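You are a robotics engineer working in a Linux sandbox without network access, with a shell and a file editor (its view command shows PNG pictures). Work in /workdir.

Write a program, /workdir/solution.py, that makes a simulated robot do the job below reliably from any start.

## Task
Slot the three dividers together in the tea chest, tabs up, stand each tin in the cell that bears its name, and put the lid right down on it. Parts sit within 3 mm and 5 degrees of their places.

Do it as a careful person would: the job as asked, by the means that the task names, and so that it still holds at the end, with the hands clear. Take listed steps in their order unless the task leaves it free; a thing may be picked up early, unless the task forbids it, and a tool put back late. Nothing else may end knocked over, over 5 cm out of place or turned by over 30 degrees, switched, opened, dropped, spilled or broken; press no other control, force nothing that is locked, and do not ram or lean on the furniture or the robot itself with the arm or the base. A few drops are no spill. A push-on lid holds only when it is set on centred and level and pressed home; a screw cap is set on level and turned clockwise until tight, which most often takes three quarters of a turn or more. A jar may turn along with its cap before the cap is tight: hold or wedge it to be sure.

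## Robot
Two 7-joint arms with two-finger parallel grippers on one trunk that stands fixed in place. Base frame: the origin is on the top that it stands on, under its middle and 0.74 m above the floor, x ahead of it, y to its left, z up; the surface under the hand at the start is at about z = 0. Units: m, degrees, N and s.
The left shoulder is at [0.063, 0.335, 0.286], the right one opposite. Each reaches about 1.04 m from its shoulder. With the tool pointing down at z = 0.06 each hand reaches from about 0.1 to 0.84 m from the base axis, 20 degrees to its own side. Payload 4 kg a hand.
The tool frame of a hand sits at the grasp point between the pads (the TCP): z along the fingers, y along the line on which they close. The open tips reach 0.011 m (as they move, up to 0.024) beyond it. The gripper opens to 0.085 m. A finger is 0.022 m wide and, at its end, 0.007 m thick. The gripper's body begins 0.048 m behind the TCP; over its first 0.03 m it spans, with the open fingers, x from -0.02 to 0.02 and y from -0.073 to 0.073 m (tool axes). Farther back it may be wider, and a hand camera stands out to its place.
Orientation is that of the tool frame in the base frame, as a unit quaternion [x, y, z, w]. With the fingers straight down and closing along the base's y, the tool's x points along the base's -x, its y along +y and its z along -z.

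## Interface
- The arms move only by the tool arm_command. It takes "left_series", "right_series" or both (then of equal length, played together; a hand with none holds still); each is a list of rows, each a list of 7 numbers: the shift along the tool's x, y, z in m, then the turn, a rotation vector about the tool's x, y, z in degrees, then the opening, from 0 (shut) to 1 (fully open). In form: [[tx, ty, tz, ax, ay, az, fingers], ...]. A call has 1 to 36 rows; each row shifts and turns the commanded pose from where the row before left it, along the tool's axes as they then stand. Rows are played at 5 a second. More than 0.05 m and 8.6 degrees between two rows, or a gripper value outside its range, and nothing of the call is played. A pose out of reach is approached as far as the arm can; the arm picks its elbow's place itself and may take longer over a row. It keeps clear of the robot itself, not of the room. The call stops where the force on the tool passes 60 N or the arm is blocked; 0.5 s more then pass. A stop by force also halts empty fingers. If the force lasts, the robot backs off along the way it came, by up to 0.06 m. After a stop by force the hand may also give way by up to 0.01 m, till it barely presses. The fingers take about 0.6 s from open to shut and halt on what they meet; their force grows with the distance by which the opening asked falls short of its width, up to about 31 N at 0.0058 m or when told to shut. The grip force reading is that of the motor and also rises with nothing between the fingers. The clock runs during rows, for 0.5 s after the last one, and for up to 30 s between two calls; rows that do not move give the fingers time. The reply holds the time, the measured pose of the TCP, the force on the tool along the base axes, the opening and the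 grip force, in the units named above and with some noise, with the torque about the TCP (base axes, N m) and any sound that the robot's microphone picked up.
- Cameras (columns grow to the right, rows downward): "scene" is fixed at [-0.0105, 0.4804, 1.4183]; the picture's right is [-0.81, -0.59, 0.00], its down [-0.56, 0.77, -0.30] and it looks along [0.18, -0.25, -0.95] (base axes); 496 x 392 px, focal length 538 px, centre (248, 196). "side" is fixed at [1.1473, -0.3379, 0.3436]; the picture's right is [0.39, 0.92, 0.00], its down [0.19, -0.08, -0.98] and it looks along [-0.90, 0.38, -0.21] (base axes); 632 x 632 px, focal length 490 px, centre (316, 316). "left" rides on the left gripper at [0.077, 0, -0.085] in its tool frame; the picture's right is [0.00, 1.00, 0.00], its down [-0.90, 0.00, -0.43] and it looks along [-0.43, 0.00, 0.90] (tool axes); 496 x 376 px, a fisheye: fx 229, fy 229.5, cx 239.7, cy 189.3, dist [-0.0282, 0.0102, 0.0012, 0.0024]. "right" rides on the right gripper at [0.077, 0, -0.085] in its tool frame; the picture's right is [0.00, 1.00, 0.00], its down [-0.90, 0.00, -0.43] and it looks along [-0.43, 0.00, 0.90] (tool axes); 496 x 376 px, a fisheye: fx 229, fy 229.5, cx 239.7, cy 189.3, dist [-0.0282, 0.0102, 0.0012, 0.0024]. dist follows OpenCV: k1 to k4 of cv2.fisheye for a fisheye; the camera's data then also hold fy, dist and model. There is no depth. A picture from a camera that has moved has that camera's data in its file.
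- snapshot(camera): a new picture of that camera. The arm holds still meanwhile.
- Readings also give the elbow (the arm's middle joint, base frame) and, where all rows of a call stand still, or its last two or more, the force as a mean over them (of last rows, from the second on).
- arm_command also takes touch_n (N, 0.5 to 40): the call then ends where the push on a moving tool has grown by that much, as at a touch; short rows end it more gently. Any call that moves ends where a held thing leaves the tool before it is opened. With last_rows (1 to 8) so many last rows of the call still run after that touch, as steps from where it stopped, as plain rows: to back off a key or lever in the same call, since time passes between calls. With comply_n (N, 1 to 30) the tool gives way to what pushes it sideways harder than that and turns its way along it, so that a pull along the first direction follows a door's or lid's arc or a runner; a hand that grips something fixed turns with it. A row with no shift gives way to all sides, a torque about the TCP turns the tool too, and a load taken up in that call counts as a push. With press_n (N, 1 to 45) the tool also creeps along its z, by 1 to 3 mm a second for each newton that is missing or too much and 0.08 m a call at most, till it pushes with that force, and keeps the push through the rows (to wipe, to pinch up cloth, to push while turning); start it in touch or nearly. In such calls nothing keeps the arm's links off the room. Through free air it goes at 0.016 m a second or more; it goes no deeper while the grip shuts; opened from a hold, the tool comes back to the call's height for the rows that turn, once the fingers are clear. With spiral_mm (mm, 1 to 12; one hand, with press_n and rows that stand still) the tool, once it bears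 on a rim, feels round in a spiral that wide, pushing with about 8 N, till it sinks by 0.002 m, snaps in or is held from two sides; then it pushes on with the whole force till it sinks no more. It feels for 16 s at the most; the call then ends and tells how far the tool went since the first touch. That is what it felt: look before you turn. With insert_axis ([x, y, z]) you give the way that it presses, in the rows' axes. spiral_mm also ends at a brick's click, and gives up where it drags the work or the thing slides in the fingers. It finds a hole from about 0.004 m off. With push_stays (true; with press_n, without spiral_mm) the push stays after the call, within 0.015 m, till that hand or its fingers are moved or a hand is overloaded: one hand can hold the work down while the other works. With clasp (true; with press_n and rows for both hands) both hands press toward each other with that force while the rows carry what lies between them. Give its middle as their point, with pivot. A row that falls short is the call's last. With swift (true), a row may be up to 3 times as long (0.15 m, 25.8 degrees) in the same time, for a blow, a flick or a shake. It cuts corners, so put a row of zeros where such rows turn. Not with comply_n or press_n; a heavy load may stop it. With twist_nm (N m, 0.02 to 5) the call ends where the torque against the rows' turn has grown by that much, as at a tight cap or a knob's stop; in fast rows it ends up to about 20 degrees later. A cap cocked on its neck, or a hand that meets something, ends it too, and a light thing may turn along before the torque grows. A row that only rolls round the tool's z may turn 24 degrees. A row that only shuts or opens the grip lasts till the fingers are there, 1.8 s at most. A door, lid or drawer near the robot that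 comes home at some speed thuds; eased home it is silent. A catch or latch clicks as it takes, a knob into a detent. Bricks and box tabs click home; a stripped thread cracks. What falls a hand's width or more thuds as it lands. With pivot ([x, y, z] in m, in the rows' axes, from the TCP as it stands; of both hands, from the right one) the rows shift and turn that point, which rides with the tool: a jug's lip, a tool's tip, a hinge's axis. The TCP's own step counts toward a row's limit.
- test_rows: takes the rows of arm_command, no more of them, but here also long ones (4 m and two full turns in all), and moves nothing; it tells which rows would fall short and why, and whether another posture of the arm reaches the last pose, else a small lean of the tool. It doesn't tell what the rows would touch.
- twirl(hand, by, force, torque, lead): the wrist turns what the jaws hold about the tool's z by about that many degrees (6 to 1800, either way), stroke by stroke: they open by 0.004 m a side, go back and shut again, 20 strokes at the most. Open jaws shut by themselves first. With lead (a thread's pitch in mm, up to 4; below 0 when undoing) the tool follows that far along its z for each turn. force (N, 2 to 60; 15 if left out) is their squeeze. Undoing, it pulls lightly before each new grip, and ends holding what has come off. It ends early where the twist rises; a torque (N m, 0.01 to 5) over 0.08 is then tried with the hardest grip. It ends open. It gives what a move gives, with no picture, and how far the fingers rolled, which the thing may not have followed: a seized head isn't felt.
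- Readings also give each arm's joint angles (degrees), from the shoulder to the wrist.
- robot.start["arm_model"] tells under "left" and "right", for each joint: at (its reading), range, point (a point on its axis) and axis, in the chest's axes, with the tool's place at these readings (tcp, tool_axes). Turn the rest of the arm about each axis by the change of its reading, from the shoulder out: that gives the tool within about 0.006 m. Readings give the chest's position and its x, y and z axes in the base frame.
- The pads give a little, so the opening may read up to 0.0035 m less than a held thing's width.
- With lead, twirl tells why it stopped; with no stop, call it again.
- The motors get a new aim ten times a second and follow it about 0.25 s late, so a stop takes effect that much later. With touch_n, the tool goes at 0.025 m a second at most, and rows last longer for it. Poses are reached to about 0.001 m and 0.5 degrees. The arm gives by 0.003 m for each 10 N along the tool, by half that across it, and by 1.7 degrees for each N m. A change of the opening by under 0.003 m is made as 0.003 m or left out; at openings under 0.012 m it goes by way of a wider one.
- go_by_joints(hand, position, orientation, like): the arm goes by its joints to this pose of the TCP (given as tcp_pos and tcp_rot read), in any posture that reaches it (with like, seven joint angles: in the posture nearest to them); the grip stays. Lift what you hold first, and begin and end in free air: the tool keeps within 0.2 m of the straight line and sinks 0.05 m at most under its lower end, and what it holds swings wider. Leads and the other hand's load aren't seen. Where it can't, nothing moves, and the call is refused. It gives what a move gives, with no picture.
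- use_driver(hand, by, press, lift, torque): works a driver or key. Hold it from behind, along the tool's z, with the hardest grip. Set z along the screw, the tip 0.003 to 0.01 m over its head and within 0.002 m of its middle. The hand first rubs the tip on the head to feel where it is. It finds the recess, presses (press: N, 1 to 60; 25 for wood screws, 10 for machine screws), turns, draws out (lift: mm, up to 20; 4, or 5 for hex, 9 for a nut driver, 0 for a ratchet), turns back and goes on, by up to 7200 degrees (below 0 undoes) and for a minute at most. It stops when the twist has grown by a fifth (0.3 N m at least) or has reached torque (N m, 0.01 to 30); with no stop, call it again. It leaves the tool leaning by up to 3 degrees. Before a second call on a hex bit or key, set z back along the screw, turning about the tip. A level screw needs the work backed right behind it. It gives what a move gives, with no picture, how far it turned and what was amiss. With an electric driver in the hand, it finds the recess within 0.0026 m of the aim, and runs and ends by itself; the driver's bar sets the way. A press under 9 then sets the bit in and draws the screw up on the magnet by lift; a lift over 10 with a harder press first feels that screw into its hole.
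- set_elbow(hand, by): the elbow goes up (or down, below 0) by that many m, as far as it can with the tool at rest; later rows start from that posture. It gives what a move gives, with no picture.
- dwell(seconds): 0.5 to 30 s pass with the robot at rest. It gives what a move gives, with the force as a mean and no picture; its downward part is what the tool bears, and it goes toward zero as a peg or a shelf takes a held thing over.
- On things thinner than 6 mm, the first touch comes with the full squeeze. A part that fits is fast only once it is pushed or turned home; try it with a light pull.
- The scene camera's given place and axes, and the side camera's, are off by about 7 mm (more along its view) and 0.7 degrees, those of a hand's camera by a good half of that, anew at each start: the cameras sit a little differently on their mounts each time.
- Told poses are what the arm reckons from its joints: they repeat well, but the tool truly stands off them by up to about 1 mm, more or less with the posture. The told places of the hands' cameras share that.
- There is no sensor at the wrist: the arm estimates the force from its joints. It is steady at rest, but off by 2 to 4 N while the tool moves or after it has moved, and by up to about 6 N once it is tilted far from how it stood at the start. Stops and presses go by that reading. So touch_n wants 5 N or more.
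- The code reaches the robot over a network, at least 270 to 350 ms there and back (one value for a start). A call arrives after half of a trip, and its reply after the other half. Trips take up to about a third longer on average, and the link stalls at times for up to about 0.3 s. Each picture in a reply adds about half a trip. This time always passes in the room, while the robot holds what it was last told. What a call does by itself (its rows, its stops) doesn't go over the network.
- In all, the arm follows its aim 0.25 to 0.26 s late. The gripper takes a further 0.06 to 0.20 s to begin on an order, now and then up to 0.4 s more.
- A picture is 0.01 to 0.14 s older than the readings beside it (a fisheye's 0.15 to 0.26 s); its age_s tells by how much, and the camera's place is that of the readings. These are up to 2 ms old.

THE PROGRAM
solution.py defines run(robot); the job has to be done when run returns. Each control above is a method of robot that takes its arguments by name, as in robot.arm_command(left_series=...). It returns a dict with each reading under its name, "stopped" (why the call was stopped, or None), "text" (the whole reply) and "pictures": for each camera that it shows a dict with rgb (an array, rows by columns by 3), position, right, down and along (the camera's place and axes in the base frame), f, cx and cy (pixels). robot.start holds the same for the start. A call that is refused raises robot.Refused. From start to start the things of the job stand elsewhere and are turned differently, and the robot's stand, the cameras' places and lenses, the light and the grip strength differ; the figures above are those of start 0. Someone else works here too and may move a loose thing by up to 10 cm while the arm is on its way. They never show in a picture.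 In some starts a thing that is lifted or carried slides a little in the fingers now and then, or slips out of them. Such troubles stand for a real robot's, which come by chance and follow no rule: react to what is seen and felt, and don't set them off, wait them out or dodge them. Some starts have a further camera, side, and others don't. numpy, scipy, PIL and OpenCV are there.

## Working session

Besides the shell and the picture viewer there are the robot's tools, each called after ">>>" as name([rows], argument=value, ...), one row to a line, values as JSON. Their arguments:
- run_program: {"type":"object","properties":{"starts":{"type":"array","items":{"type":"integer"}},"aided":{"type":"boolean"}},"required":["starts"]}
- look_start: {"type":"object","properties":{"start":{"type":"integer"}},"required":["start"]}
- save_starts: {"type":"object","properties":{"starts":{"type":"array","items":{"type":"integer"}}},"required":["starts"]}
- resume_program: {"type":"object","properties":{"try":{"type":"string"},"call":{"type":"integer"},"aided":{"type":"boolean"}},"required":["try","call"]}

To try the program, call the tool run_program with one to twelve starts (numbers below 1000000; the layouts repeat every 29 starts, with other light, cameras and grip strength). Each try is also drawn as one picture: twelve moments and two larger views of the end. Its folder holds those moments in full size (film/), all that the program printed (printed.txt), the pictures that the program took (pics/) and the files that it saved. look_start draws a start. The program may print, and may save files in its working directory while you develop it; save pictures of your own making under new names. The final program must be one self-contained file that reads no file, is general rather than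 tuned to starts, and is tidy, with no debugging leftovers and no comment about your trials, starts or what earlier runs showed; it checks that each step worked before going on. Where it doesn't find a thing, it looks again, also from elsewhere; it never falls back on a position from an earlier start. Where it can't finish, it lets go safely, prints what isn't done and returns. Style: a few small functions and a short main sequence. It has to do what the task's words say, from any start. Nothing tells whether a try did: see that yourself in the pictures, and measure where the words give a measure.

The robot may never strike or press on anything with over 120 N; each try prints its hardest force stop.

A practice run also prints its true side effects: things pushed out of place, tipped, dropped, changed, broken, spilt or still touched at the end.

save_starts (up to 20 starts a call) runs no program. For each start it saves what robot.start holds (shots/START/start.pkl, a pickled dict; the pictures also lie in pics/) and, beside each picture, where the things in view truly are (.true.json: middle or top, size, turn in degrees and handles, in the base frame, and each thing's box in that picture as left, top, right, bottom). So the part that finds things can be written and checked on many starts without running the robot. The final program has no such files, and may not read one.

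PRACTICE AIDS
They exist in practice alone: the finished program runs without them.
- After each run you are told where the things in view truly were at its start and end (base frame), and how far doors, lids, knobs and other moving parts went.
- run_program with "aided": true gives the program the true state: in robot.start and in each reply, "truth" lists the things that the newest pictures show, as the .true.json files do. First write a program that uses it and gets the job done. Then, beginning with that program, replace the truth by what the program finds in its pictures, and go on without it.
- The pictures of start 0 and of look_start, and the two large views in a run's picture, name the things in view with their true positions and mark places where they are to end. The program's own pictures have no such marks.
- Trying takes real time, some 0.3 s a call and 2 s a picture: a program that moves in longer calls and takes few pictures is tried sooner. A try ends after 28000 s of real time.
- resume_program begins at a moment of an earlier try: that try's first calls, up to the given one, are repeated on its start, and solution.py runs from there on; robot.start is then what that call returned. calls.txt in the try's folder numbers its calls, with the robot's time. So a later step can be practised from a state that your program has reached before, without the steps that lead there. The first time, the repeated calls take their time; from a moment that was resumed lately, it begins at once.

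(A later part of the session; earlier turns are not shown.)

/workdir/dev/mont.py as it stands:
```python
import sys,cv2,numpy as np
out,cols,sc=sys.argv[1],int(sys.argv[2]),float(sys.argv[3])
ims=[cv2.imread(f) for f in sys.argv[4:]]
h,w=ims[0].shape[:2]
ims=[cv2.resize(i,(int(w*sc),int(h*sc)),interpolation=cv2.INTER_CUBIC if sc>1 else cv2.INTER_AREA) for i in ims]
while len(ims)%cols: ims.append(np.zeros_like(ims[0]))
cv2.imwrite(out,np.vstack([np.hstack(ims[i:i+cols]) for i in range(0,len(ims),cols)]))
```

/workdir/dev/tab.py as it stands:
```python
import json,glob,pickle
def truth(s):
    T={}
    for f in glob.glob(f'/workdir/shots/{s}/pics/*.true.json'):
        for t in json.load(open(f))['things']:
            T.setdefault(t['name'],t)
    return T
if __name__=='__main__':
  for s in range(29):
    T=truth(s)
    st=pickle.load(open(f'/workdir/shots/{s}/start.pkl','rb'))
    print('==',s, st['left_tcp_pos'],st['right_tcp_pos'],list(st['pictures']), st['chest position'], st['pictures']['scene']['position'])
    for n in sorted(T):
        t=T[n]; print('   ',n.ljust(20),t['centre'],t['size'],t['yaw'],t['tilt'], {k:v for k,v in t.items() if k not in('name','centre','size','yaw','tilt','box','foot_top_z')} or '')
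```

View /workdir/dev/m1.png

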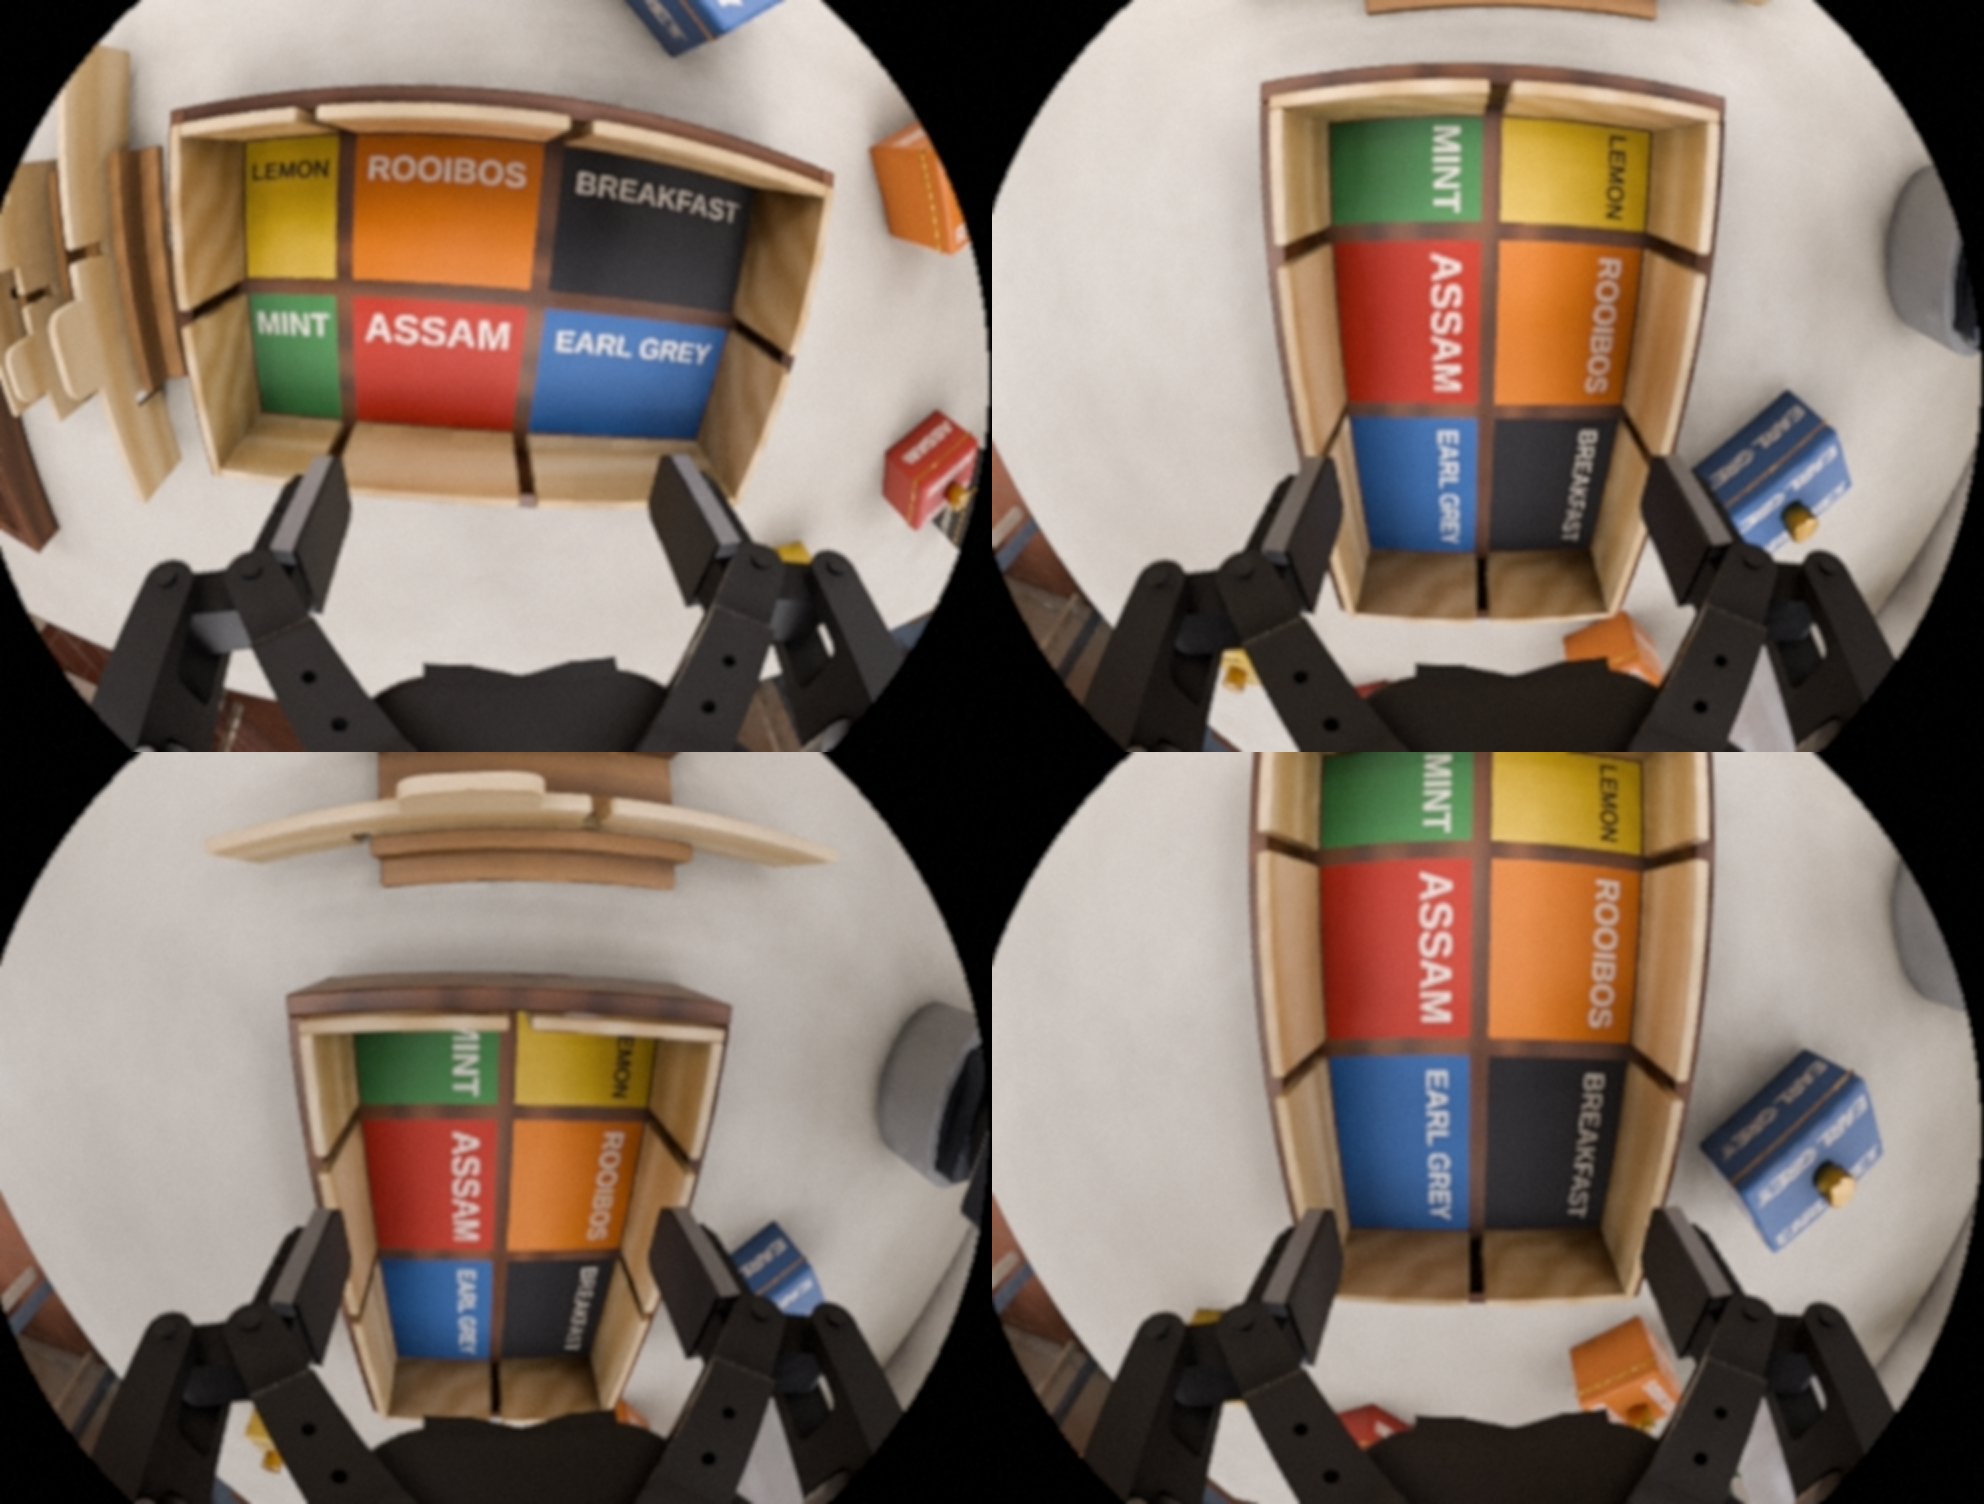

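View /workdir/dev/m2.png

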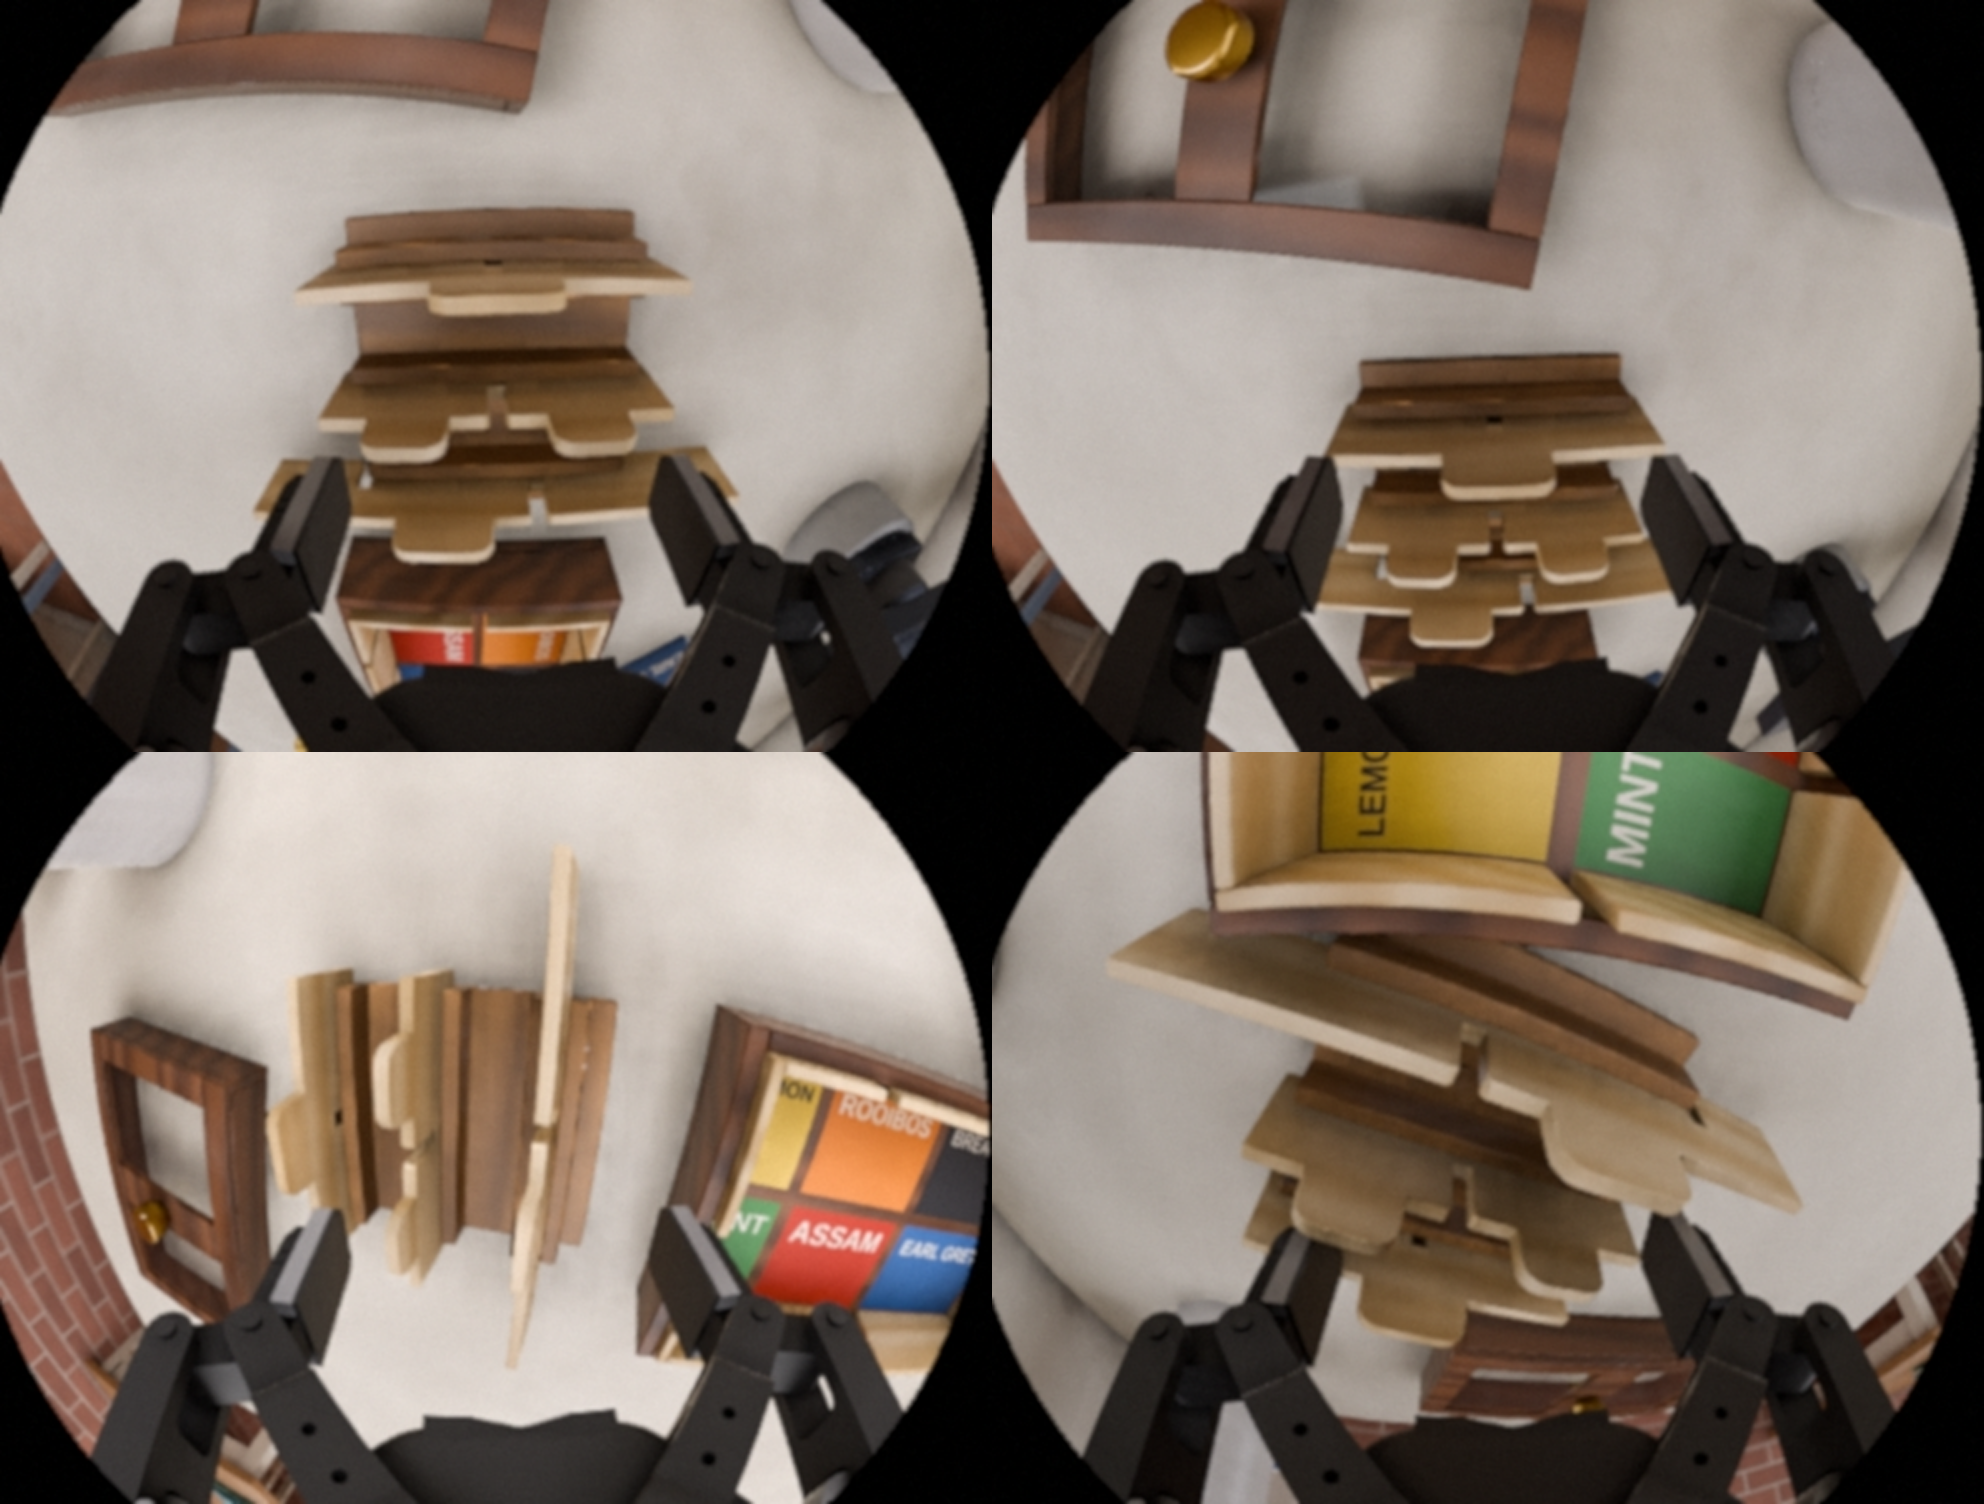

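```bash
cd /workdir; python3 dev/mont.py dev/m1.png 5 0.8 $(for s in $(seq 0 14); do echo shots/$s/pics/000_scene.png; done); python3 dev/mont.py dev/m2.png 5 0.8 $(for s in $(seq 15 28); do echo shots/$s/pics/000_scene.png; done); python3 - <<'E'
import pickle
for s in range(29):
    st=pickle.load(open(f'/workdir/shots/{s}/start.pkl','rb'))
    print(s,[(k,v['rgb'].shape[:2],v['f']) for k,v in st['pictures'].items()], st['pictures']['left']['cx'],st['pictures']['right']['cx'],st['pictures']['left']['dist'])
E
```

```text
0 [('scene', (392, 496), 538.5), ('right', (376, 496), 229.0), ('left', (376, 496), 229.0), ('side', (632, 632), 489.8)] 239.7 239.7 [-0.0282  0.0102  0.0012  0.0024]
1 [('scene', (392, 496), 419.9), ('right', (376, 496), 229.0), ('left', (376, 496), 229.0), ('side', (632, 632), 662.8)] 239.7 239.7 [-0.0282  0.0102  0.0012  0.0024]
2 [('scene', (392, 496), 475.9), ('right', (376, 496), 229.0), ('left', (376, 496), 229.0), ('side', (632, 632), 868.2)] 239.7 239.7 [-0.0282  0.0102  0.0012  0.0024]
3 [('scene', (392, 496), 374.3), ('right', (376, 496), 229.0), ('left', (376, 496), 229.0), ('side', (632, 632), 868.2)] 239.7 239.7 [-0.0282  0.0102  0.0012  0.0024]
4 [('scene', (392, 496), 441.2), ('right', (376, 496), 229.0), ('left', (376, 496), 229.0), ('side', (632, 632), 717.2)] 239.7 239.7 [-0.0282  0.0102  0.0012  0.0024]
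5 [('scene', (392, 496), 474.3), ('right', (376, 496), 229.0), ('left', (376, 496), 229.0), ('side', (632, 632), 798.6)] 239.7 239.7 [-0.0282  0.0102  0.0012  0.0024]
6 [('scene', (392, 496), 455.5), ('right', (376, 496), 229.0), ('left', (376, 496), 229.0), ('side', (632, 632), 518.0)] 239.7 239.7 [-0.0282  0.0102  0.0012  0.0024]
7 [('scene', (392, 496), 391.1), ('right', (376, 496), 229.0), ('left', (376, 496), 229.0), ('side', (632, 632), 715.0)] 239.7 239.7 [-0.0282  0.0102  0.0012  0.0024]
8 [('scene', (392, 496), 429.7), ('right', (376, 496), 229.0), ('left', (376, 496), 229.0), ('side', (632, 632), 513.0)] 239.7 239.7 [-0.0282  0.0102  0.0012  0.0024]
9 [('scene', (392, 496), 424.8), ('right', (376, 496), 229.0), ('left', (376, 496), 229.0), ('side', (632, 632), 785.1)] 239.7 239.7 [-0.0282  0.0102  0.0012  0.0024]
10 [('scene', (392, 496), 334.7), ('right', (376, 496), 229.0), ('left', (376, 496), 229.0), ('side', (632, 632), 659.0)] 239.7 239.7 [-0.0282  0.0102  0.0012  0.0024]
11 [('scene', (392, 496), 410.9), ('right', (376, 496), 229.0), ('left', (376, 496), 229.0), ('side', (632, 632), 868.2)] 239.7 239.7 [-0.0282  0.0102  0.0012  0.0024]
12 [('scene', (392, 496), 404.3), ('right', (376, 496), 229.0), ('left', (376, 496), 229.0), ('side', (632, 632), 773.5)] 239.7 239.7 [-0.0282  0.0102  0.0012  0.0024]
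13 [('scene', (392, 496), 518.9), ('right', (376, 496), 229.0), ('left', (376, 496), 229.0), ('side', (632, 632), 761.4)] 239.7 239.7 [-0.0282  0.0102  0.0012  0.0024]
14 [('scene', (392, 496), 477.8), ('right', (376, 496), 229.0), ('left', (376, 496), 229.0), ('side', (632, 632), 638.7)] 239.7 239.7 [-0.0282  0.0102  0.0012  0.0024]
15 [('scene', (392, 496), 480.4), ('right', (376, 496), 229.0), ('left', (376, 496), 229.0), ('side', (632, 632), 711.4)] 239.7 239.7 [-0.0282  0.0102  0.0012  0.0024]
16 [('scene', (392, 496), 388.0), ('right', (376, 496), 229.0), ('left', (376, 496), 229.0), ('side', (632, 632), 831.9)] 239.7 239.7 [-0.0282  0.0102  0.0012  0.0024]
17 [('scene', (392, 496), 396.0), ('right', (376, 496), 229.0), ('left', (376, 496), 229.0), ('side', (632, 632), 752.6)] 239.7 239.7 [-0.0282  0.0102  0.0012  0.0024]
18 [('scene', (392, 496), 430.8), ('right', (376, 496), 229.0), ('left', (376, 496), 229.0), ('side', (632, 632), 645.3)] 239.7 239.7 [-0.0282  0.0102  0.0012  0.0024]
19 [('scene', (392, 496), 463.8), ('right', (376, 496), 229.0), ('left', (376, 496), 229.0), ('side', (632, 632), 472.3)] 239.7 239.7 [-0.0282  0.0102  0.0012  0.0024]
20 [('scene', (392, 496), 511.3), ('right', (376, 496), 229.0), ('left', (376, 496), 229.0), ('side', (632, 632), 535.4)] 239.7 239.7 [-0.0282  0.0102  0.0012  0.0024]
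21 [('scene', (392, 496), 479.7), ('right', (376, 496), 229.0), ('left', (376, 496), 229.0), ('side', (632, 632), 868.2)] 239.7 239.7 [-0.0282  0.0102  0.0012  0.0024]
22 [('scene', (392, 496), 385.7), ('right', (376, 496), 229.0), ('left', (376, 496), 229.0), ('side', (632, 632), 587.3)] 239.7 239.7 [-0.0282  0.0102  0.0012  0.0024]
23 [('scene', (392, 496), 468.3), ('right', (376, 496), 229.0), ('left', (376, 496), 229.0), ('side', (632, 632), 522.8)] 239.7 239.7 [-0.0282  0.0102  0.0012  0.0024]
24 [('scene', (392, 496), 414.8), ('right', (376, 496), 229.0), ('left', (376, 496), 229.0), ('side', (632, 632), 684.3)] 239.7 239.7 [-0.0282  0.0102  0.0012  0.0024]
25 [('scene', (392, 496), 528.8), ('right', (376, 496), 229.0), ('left', (376, 496), 229.0), ('side', (632, 632), 701.4)] 239.7 239.7 [-0.0282  0.0102  0.0012  0.0024]
26 [('scene', (392, 496), 456.6), ('right', (376, 496), 229.0), ('left', (376, 496), 229.0), ('side', (632, 632), 771.2)] 239.7 239.7 [-0.0282  0.0102  0.0012  0.0024]
27 [('scene', (392, 496), 432.1), ('right', (376, 496), 229.0), ('left', (376, 496), 229.0), ('side', (632, 632), 696.4)] 239.7 239.7 [-0.0282  0.0102  0.0012  0.0024]
28 [('scene', (392, 496), 332.1), ('right', (376, 496), 229.0), ('left', (376, 496), 229.0), ('side', (632, 632), 842.1)] 239.7 239.7 [-0.0282  0.0102  0.0012  0.0024]
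```

View /workdir/dev/m1.png

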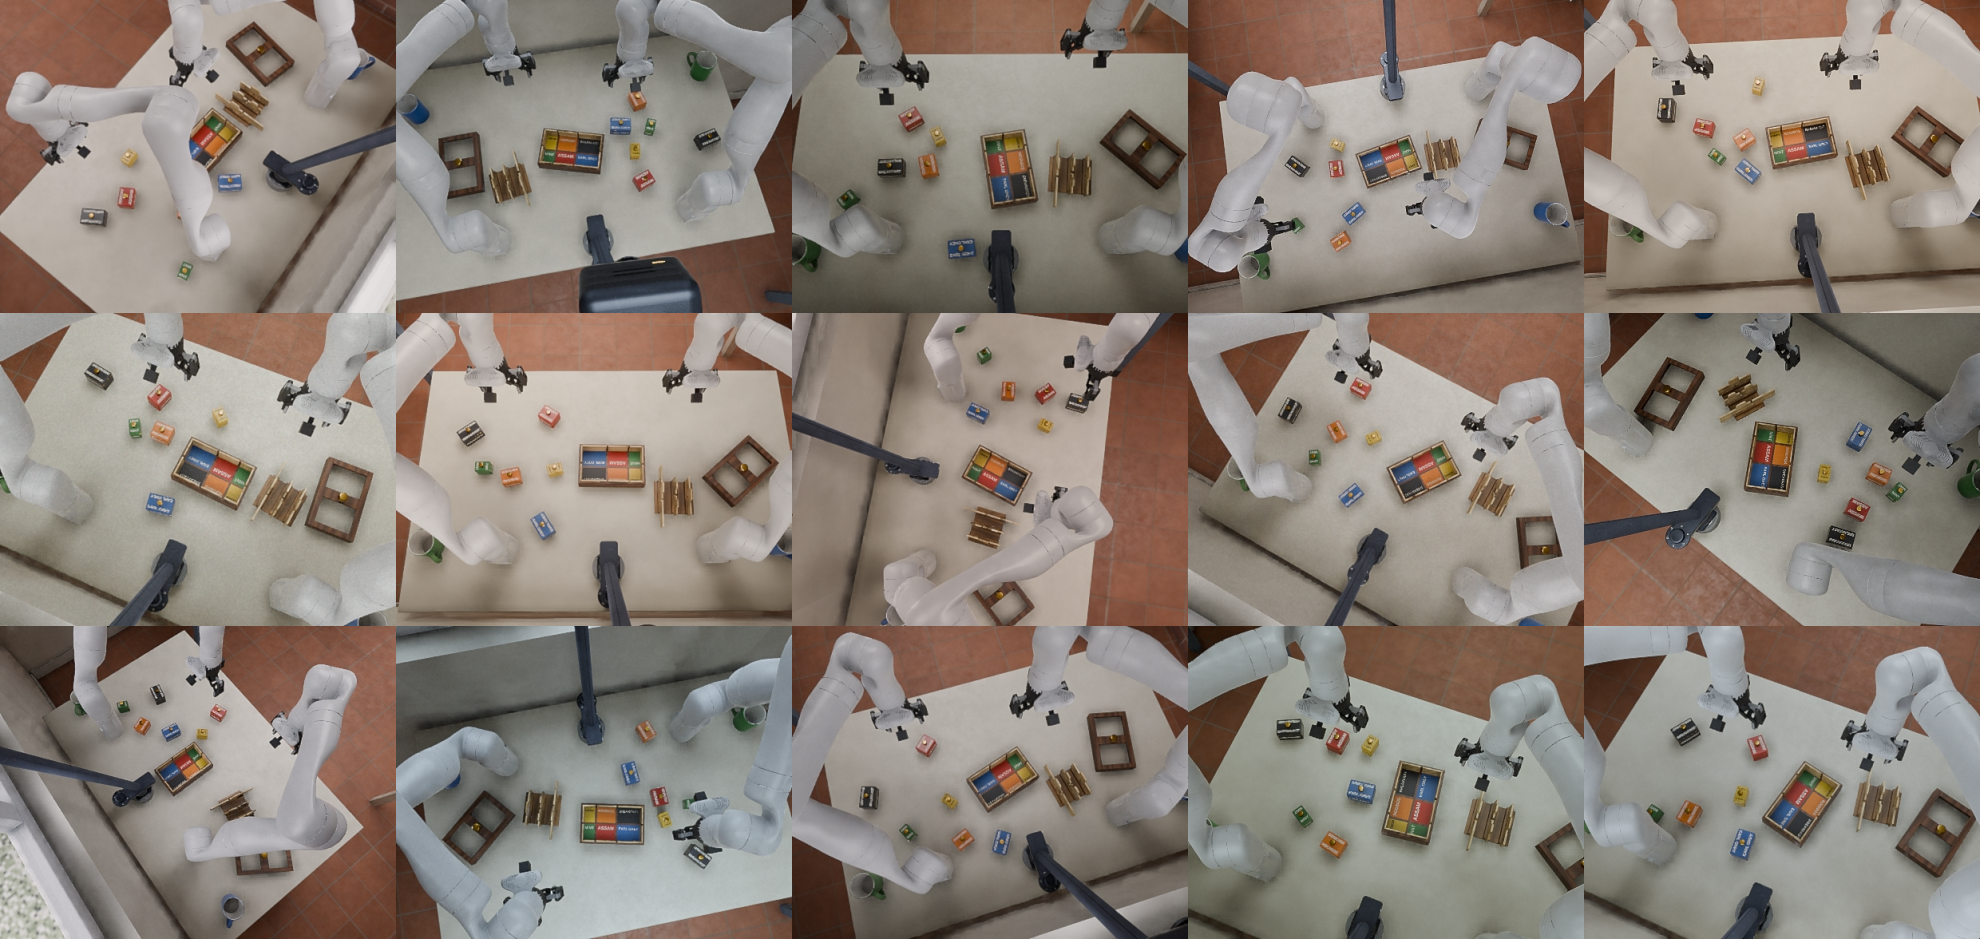

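View /workdir/dev/m2.png

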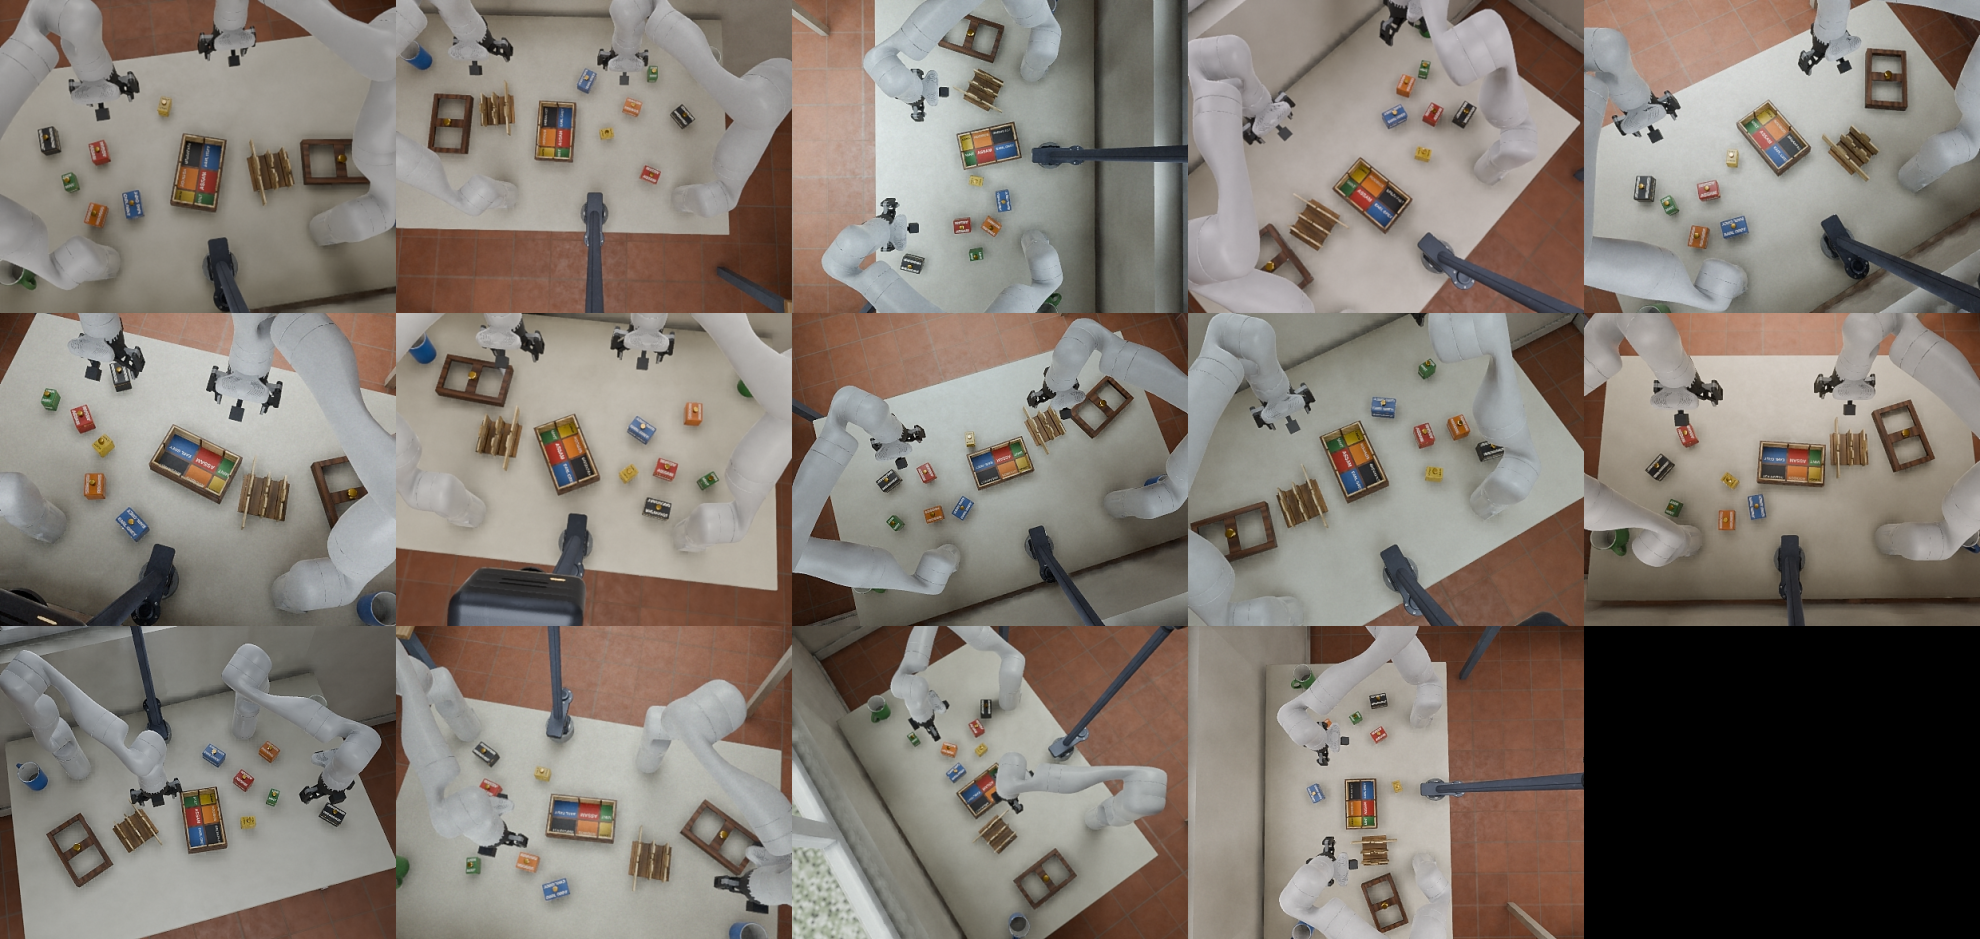

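```bash
cd /workdir; python3 - <<'E'
import pickle,numpy as np,cv2
from scipy.spatial.transform import Rotation as Rot
np.set_printoptions(precision=2,suppress=True,linewidth=150)
crops=[]
for s in range(12):
    st=pickle.load(open(f'/workdir/shots/{s}/start.pkl','rb'))
    o=[]
    for side in('left','right'):
        p=st['pictures'][side]; R=Rot.from_quat(st[side+'_tcp_rot'])
        C=np.array([p['right'],p['down'],p['along']]).T
        N=np.array([[0,1,0],[-.9032,0,-.4291],[-.4291,0,.9032]]).T
        o+= [R.inv().apply(p['position']-st[side+'_tcp_pos'])*1e3, Rot.from_matrix(R.as_matrix().T@C@N.T).as_rotvec(degrees=True)]
        crops.append(p['rgb'][200:376,100:400,::-1])
    print(s,*o)
cv2.imwrite('dev/m1.png',np.vstack([np.hstack(crops[i*6:i*6+6]) for i in range(4)]))
import sys; sys.path.insert(0,'dev')
from tab import truth
for s in range(29):
    out=[]
    for n,t in truth(s).items():
        c=np.array(t['centre'][:2]); d=[np.linalg.norm(c-[.06,y]) for y in(.33,-.33)]
        if n not in('mug','divider stand') and not any(.24<k<.68 for k in d): out.append((n,np.round(d,3).tolist()))
    print(s,out)
E
```

```text
0 [ 75.8  -0.3 -84. ] [-0.12 -0.    0.06] [ 76.8   -1.13 -84.1 ] [-0.06 -0.01  0.07]
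1 [ 77.3   0.6 -84.2] [ 0.04 -0.11  0.01] [ 76.33   0.73 -84.35] [ 0.03 -0.08  0.06]
2 [ 76.23  -0.45 -84.05] [-0.01  0.05 -0.1 ] [ 77.47  -0.89 -84.51] [0.03 0.07 0.06]
3 [ 76.6  -0.4 -83.8] [ 0.07 -0.11  0.06] [ 77.1   -1.43 -84.2 ] [ 0.06 -0.07  0.07]
4 [ 77.6   -0.77 -84.2 ] [-0.17 -0.08  0.  ] [ 77.8    1.04 -84.1 ] [-0.09 -0.05 -0.03]
5 [ 75.6   0.3 -83.9] [ 0.04 -0.05 -0.04] [ 75.9  -0.6 -84.2] [ 0.08 -0.04  0.03]
6 [ 76.13   0.1  -84.05] [ 0.06 -0.05 -0.01] [ 76.13  -0.75 -84.65] [ 0.02 -0.07  0.04]
7 [ 77.6    0.49 -84.  ] [-0.   -0.06  0.08] [ 76.3   1.4 -84. ] [-0.02 -0.08  0.04]
8 [ 77.3   -0.75 -84.1 ] [-0.04 -0.19 -0.1 ] [ 77.93  -0.1  -84.16] [ 0.02 -0.14 -0.05]
9 [ 77.2   1.2 -83.8] [ 0.06 -0.14 -0.  ] [ 75.53   1.11 -84.16] [ 0.01 -0.09 -0.07]
10 [ 76.47  -0.8  -84.25] [ 0.02 -0.01  0.01] [ 78.3  -1.3 -84.1] [-0.03 -0.04 -0.  ]
11 [ 76.03   1.27 -84.15] [ 0.11 -0.15  0.06] [ 75.03  -0.15 -84.15] [ 0.07 -0.06 -0.  ]
0 [('mint tin', [0.107, 0.767])]
1 []
2 [('mint tin', [0.163, 0.789]), ('breakfast tin', [0.205, 0.69])]
3 [('breakfast tin', [0.768, 0.205])]
4 []
5 []
6 [('rooibos tin', [0.236, 0.691])]
7 [('mint tin', [0.182, 0.82]), ('rooibos tin', [0.212, 0.715])]
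8 []
9 [('assam tin', [0.732, 0.238]), ('breakfast tin', [0.714, 0.144]), ('tea chest lid', [0.191, 0.712])]
10 [('mint tin', [0.119, 0.729]), ('middle tab divider', [0.715, 0.216])]
11 []
12 [('mint tin', [0.16, 0.745])]
13 []
14 [('mint tin', [0.097, 0.724])]
15 [('rooibos tin', [0.138, 0.682]), ('tea chest lid', [0.772, 0.214])]
16 []
17 [('mint tin', [0.221, 0.736])]
18 [('breakfast tin', [0.776, 0.208])]
19 [('rooibos tin', [0.163, 0.707])]
20 []
21 [('mint tin', [0.729, 0.178])]
22 [('mint tin', [0.228, 0.827]), ('rooibos tin', [0.162, 0.683])]
23 [('breakfast tin', [0.773, 0.167])]
24 [('mint tin', [0.111, 0.712])]
25 [('rooibos tin', [0.144, 0.734])]
26 []
27 [('breakfast tin', [0.689, 0.115])]
28 [('breakfast tin', [0.762, 0.205]), ('middle tab divider', [0.213, 0.681])]
```

View /workdir/dev/m1.png

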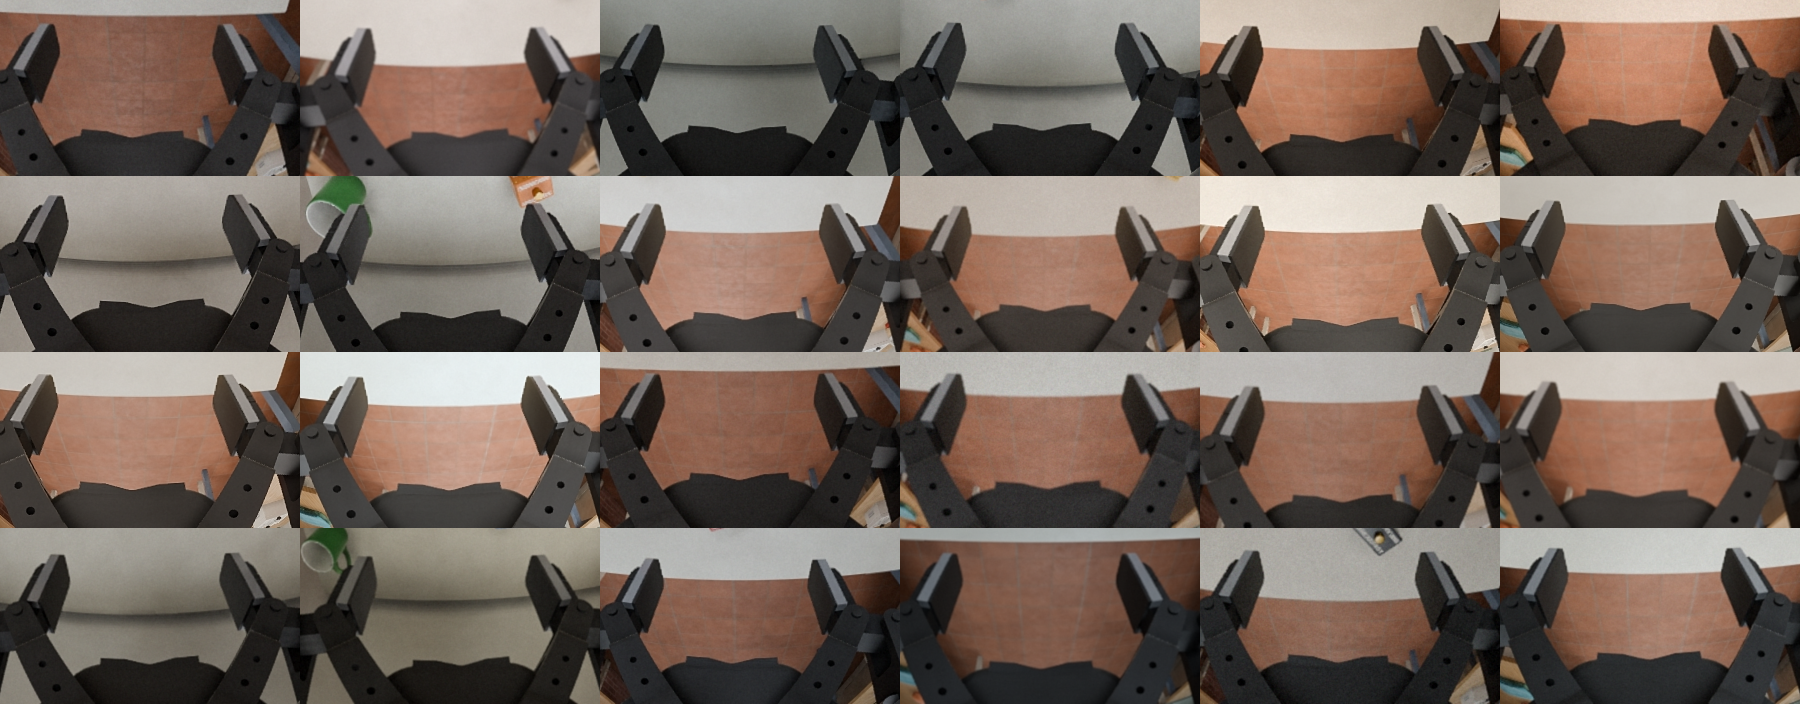

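```bash
cd /workdir; python3 - <<'E'
import pickle,numpy as np,cv2
P='runs/004_start0/pics/'
a=[cv2.imread(P+f)[y:y+200,x:x+300] for f,x,y in(('048_left.png',100,70),('051_left.png',100,70),('046_left.png',100,40),('041_right.png',100,70))]
a=[cv2.resize(i,None,fx=3,fy=3,interpolation=cv2.INTER_CUBIC) for i in a]
cv2.imwrite('dev/m1.png',np.vstack([np.hstack(a[:2]),np.hstack(a[2:])]))
S=pickle.load(open('runs/004_start0/shots.pkl','rb'))
print(S[0]['taken'],S[0]['pictures']['right'].keys())
import re,glob,json
from scipy.spatial.transform import Rotation as Rot
np.set_printoptions(precision=2,suppress=True,linewidth=150)
lines=[l for l in open('runs/004_start0/printed.txt') if ' go [' in l]
for l,s in list(zip(lines,S))[:9]:
    v=[np.array(x.split(),float) for x in re.findall(r'\[([^\]]*)\]',l)[:2]]
    tcp=v[0]+v[1]/1e3
    p=list(s['pictures'].values())[0]
    C=np.array([p['right'],p['down'],p['along']]).T
    N=np.array([[0,1,0],[-.9032,0,-.4291],[-.4291,0,.9032]]).T
    R=C@N.T
    print(R.T@(p['position']-tcp)*1e3)
E
```

```text
 dict_keys(['position', 'right', 'down', 'along', 'f', 'cx', 'cy', 'fy', 'dist', 'model', 'age_s', 'rgb'])
[ 76.4   -1.82 -84.4 ]
[ 76.57  -1.75 -84.21]
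[ 76.48  -1.61 -84.02]
[ 78.37  -0.05 -83.77]
[ 77.76  -0.05 -84.3 ]
[ 78.67  -0.55 -84.54]
[ 78.35  -0.3  -84.28]
[ 78.22  -0.42 -84.61]
[ 78.    -0.45 -84.42]
```

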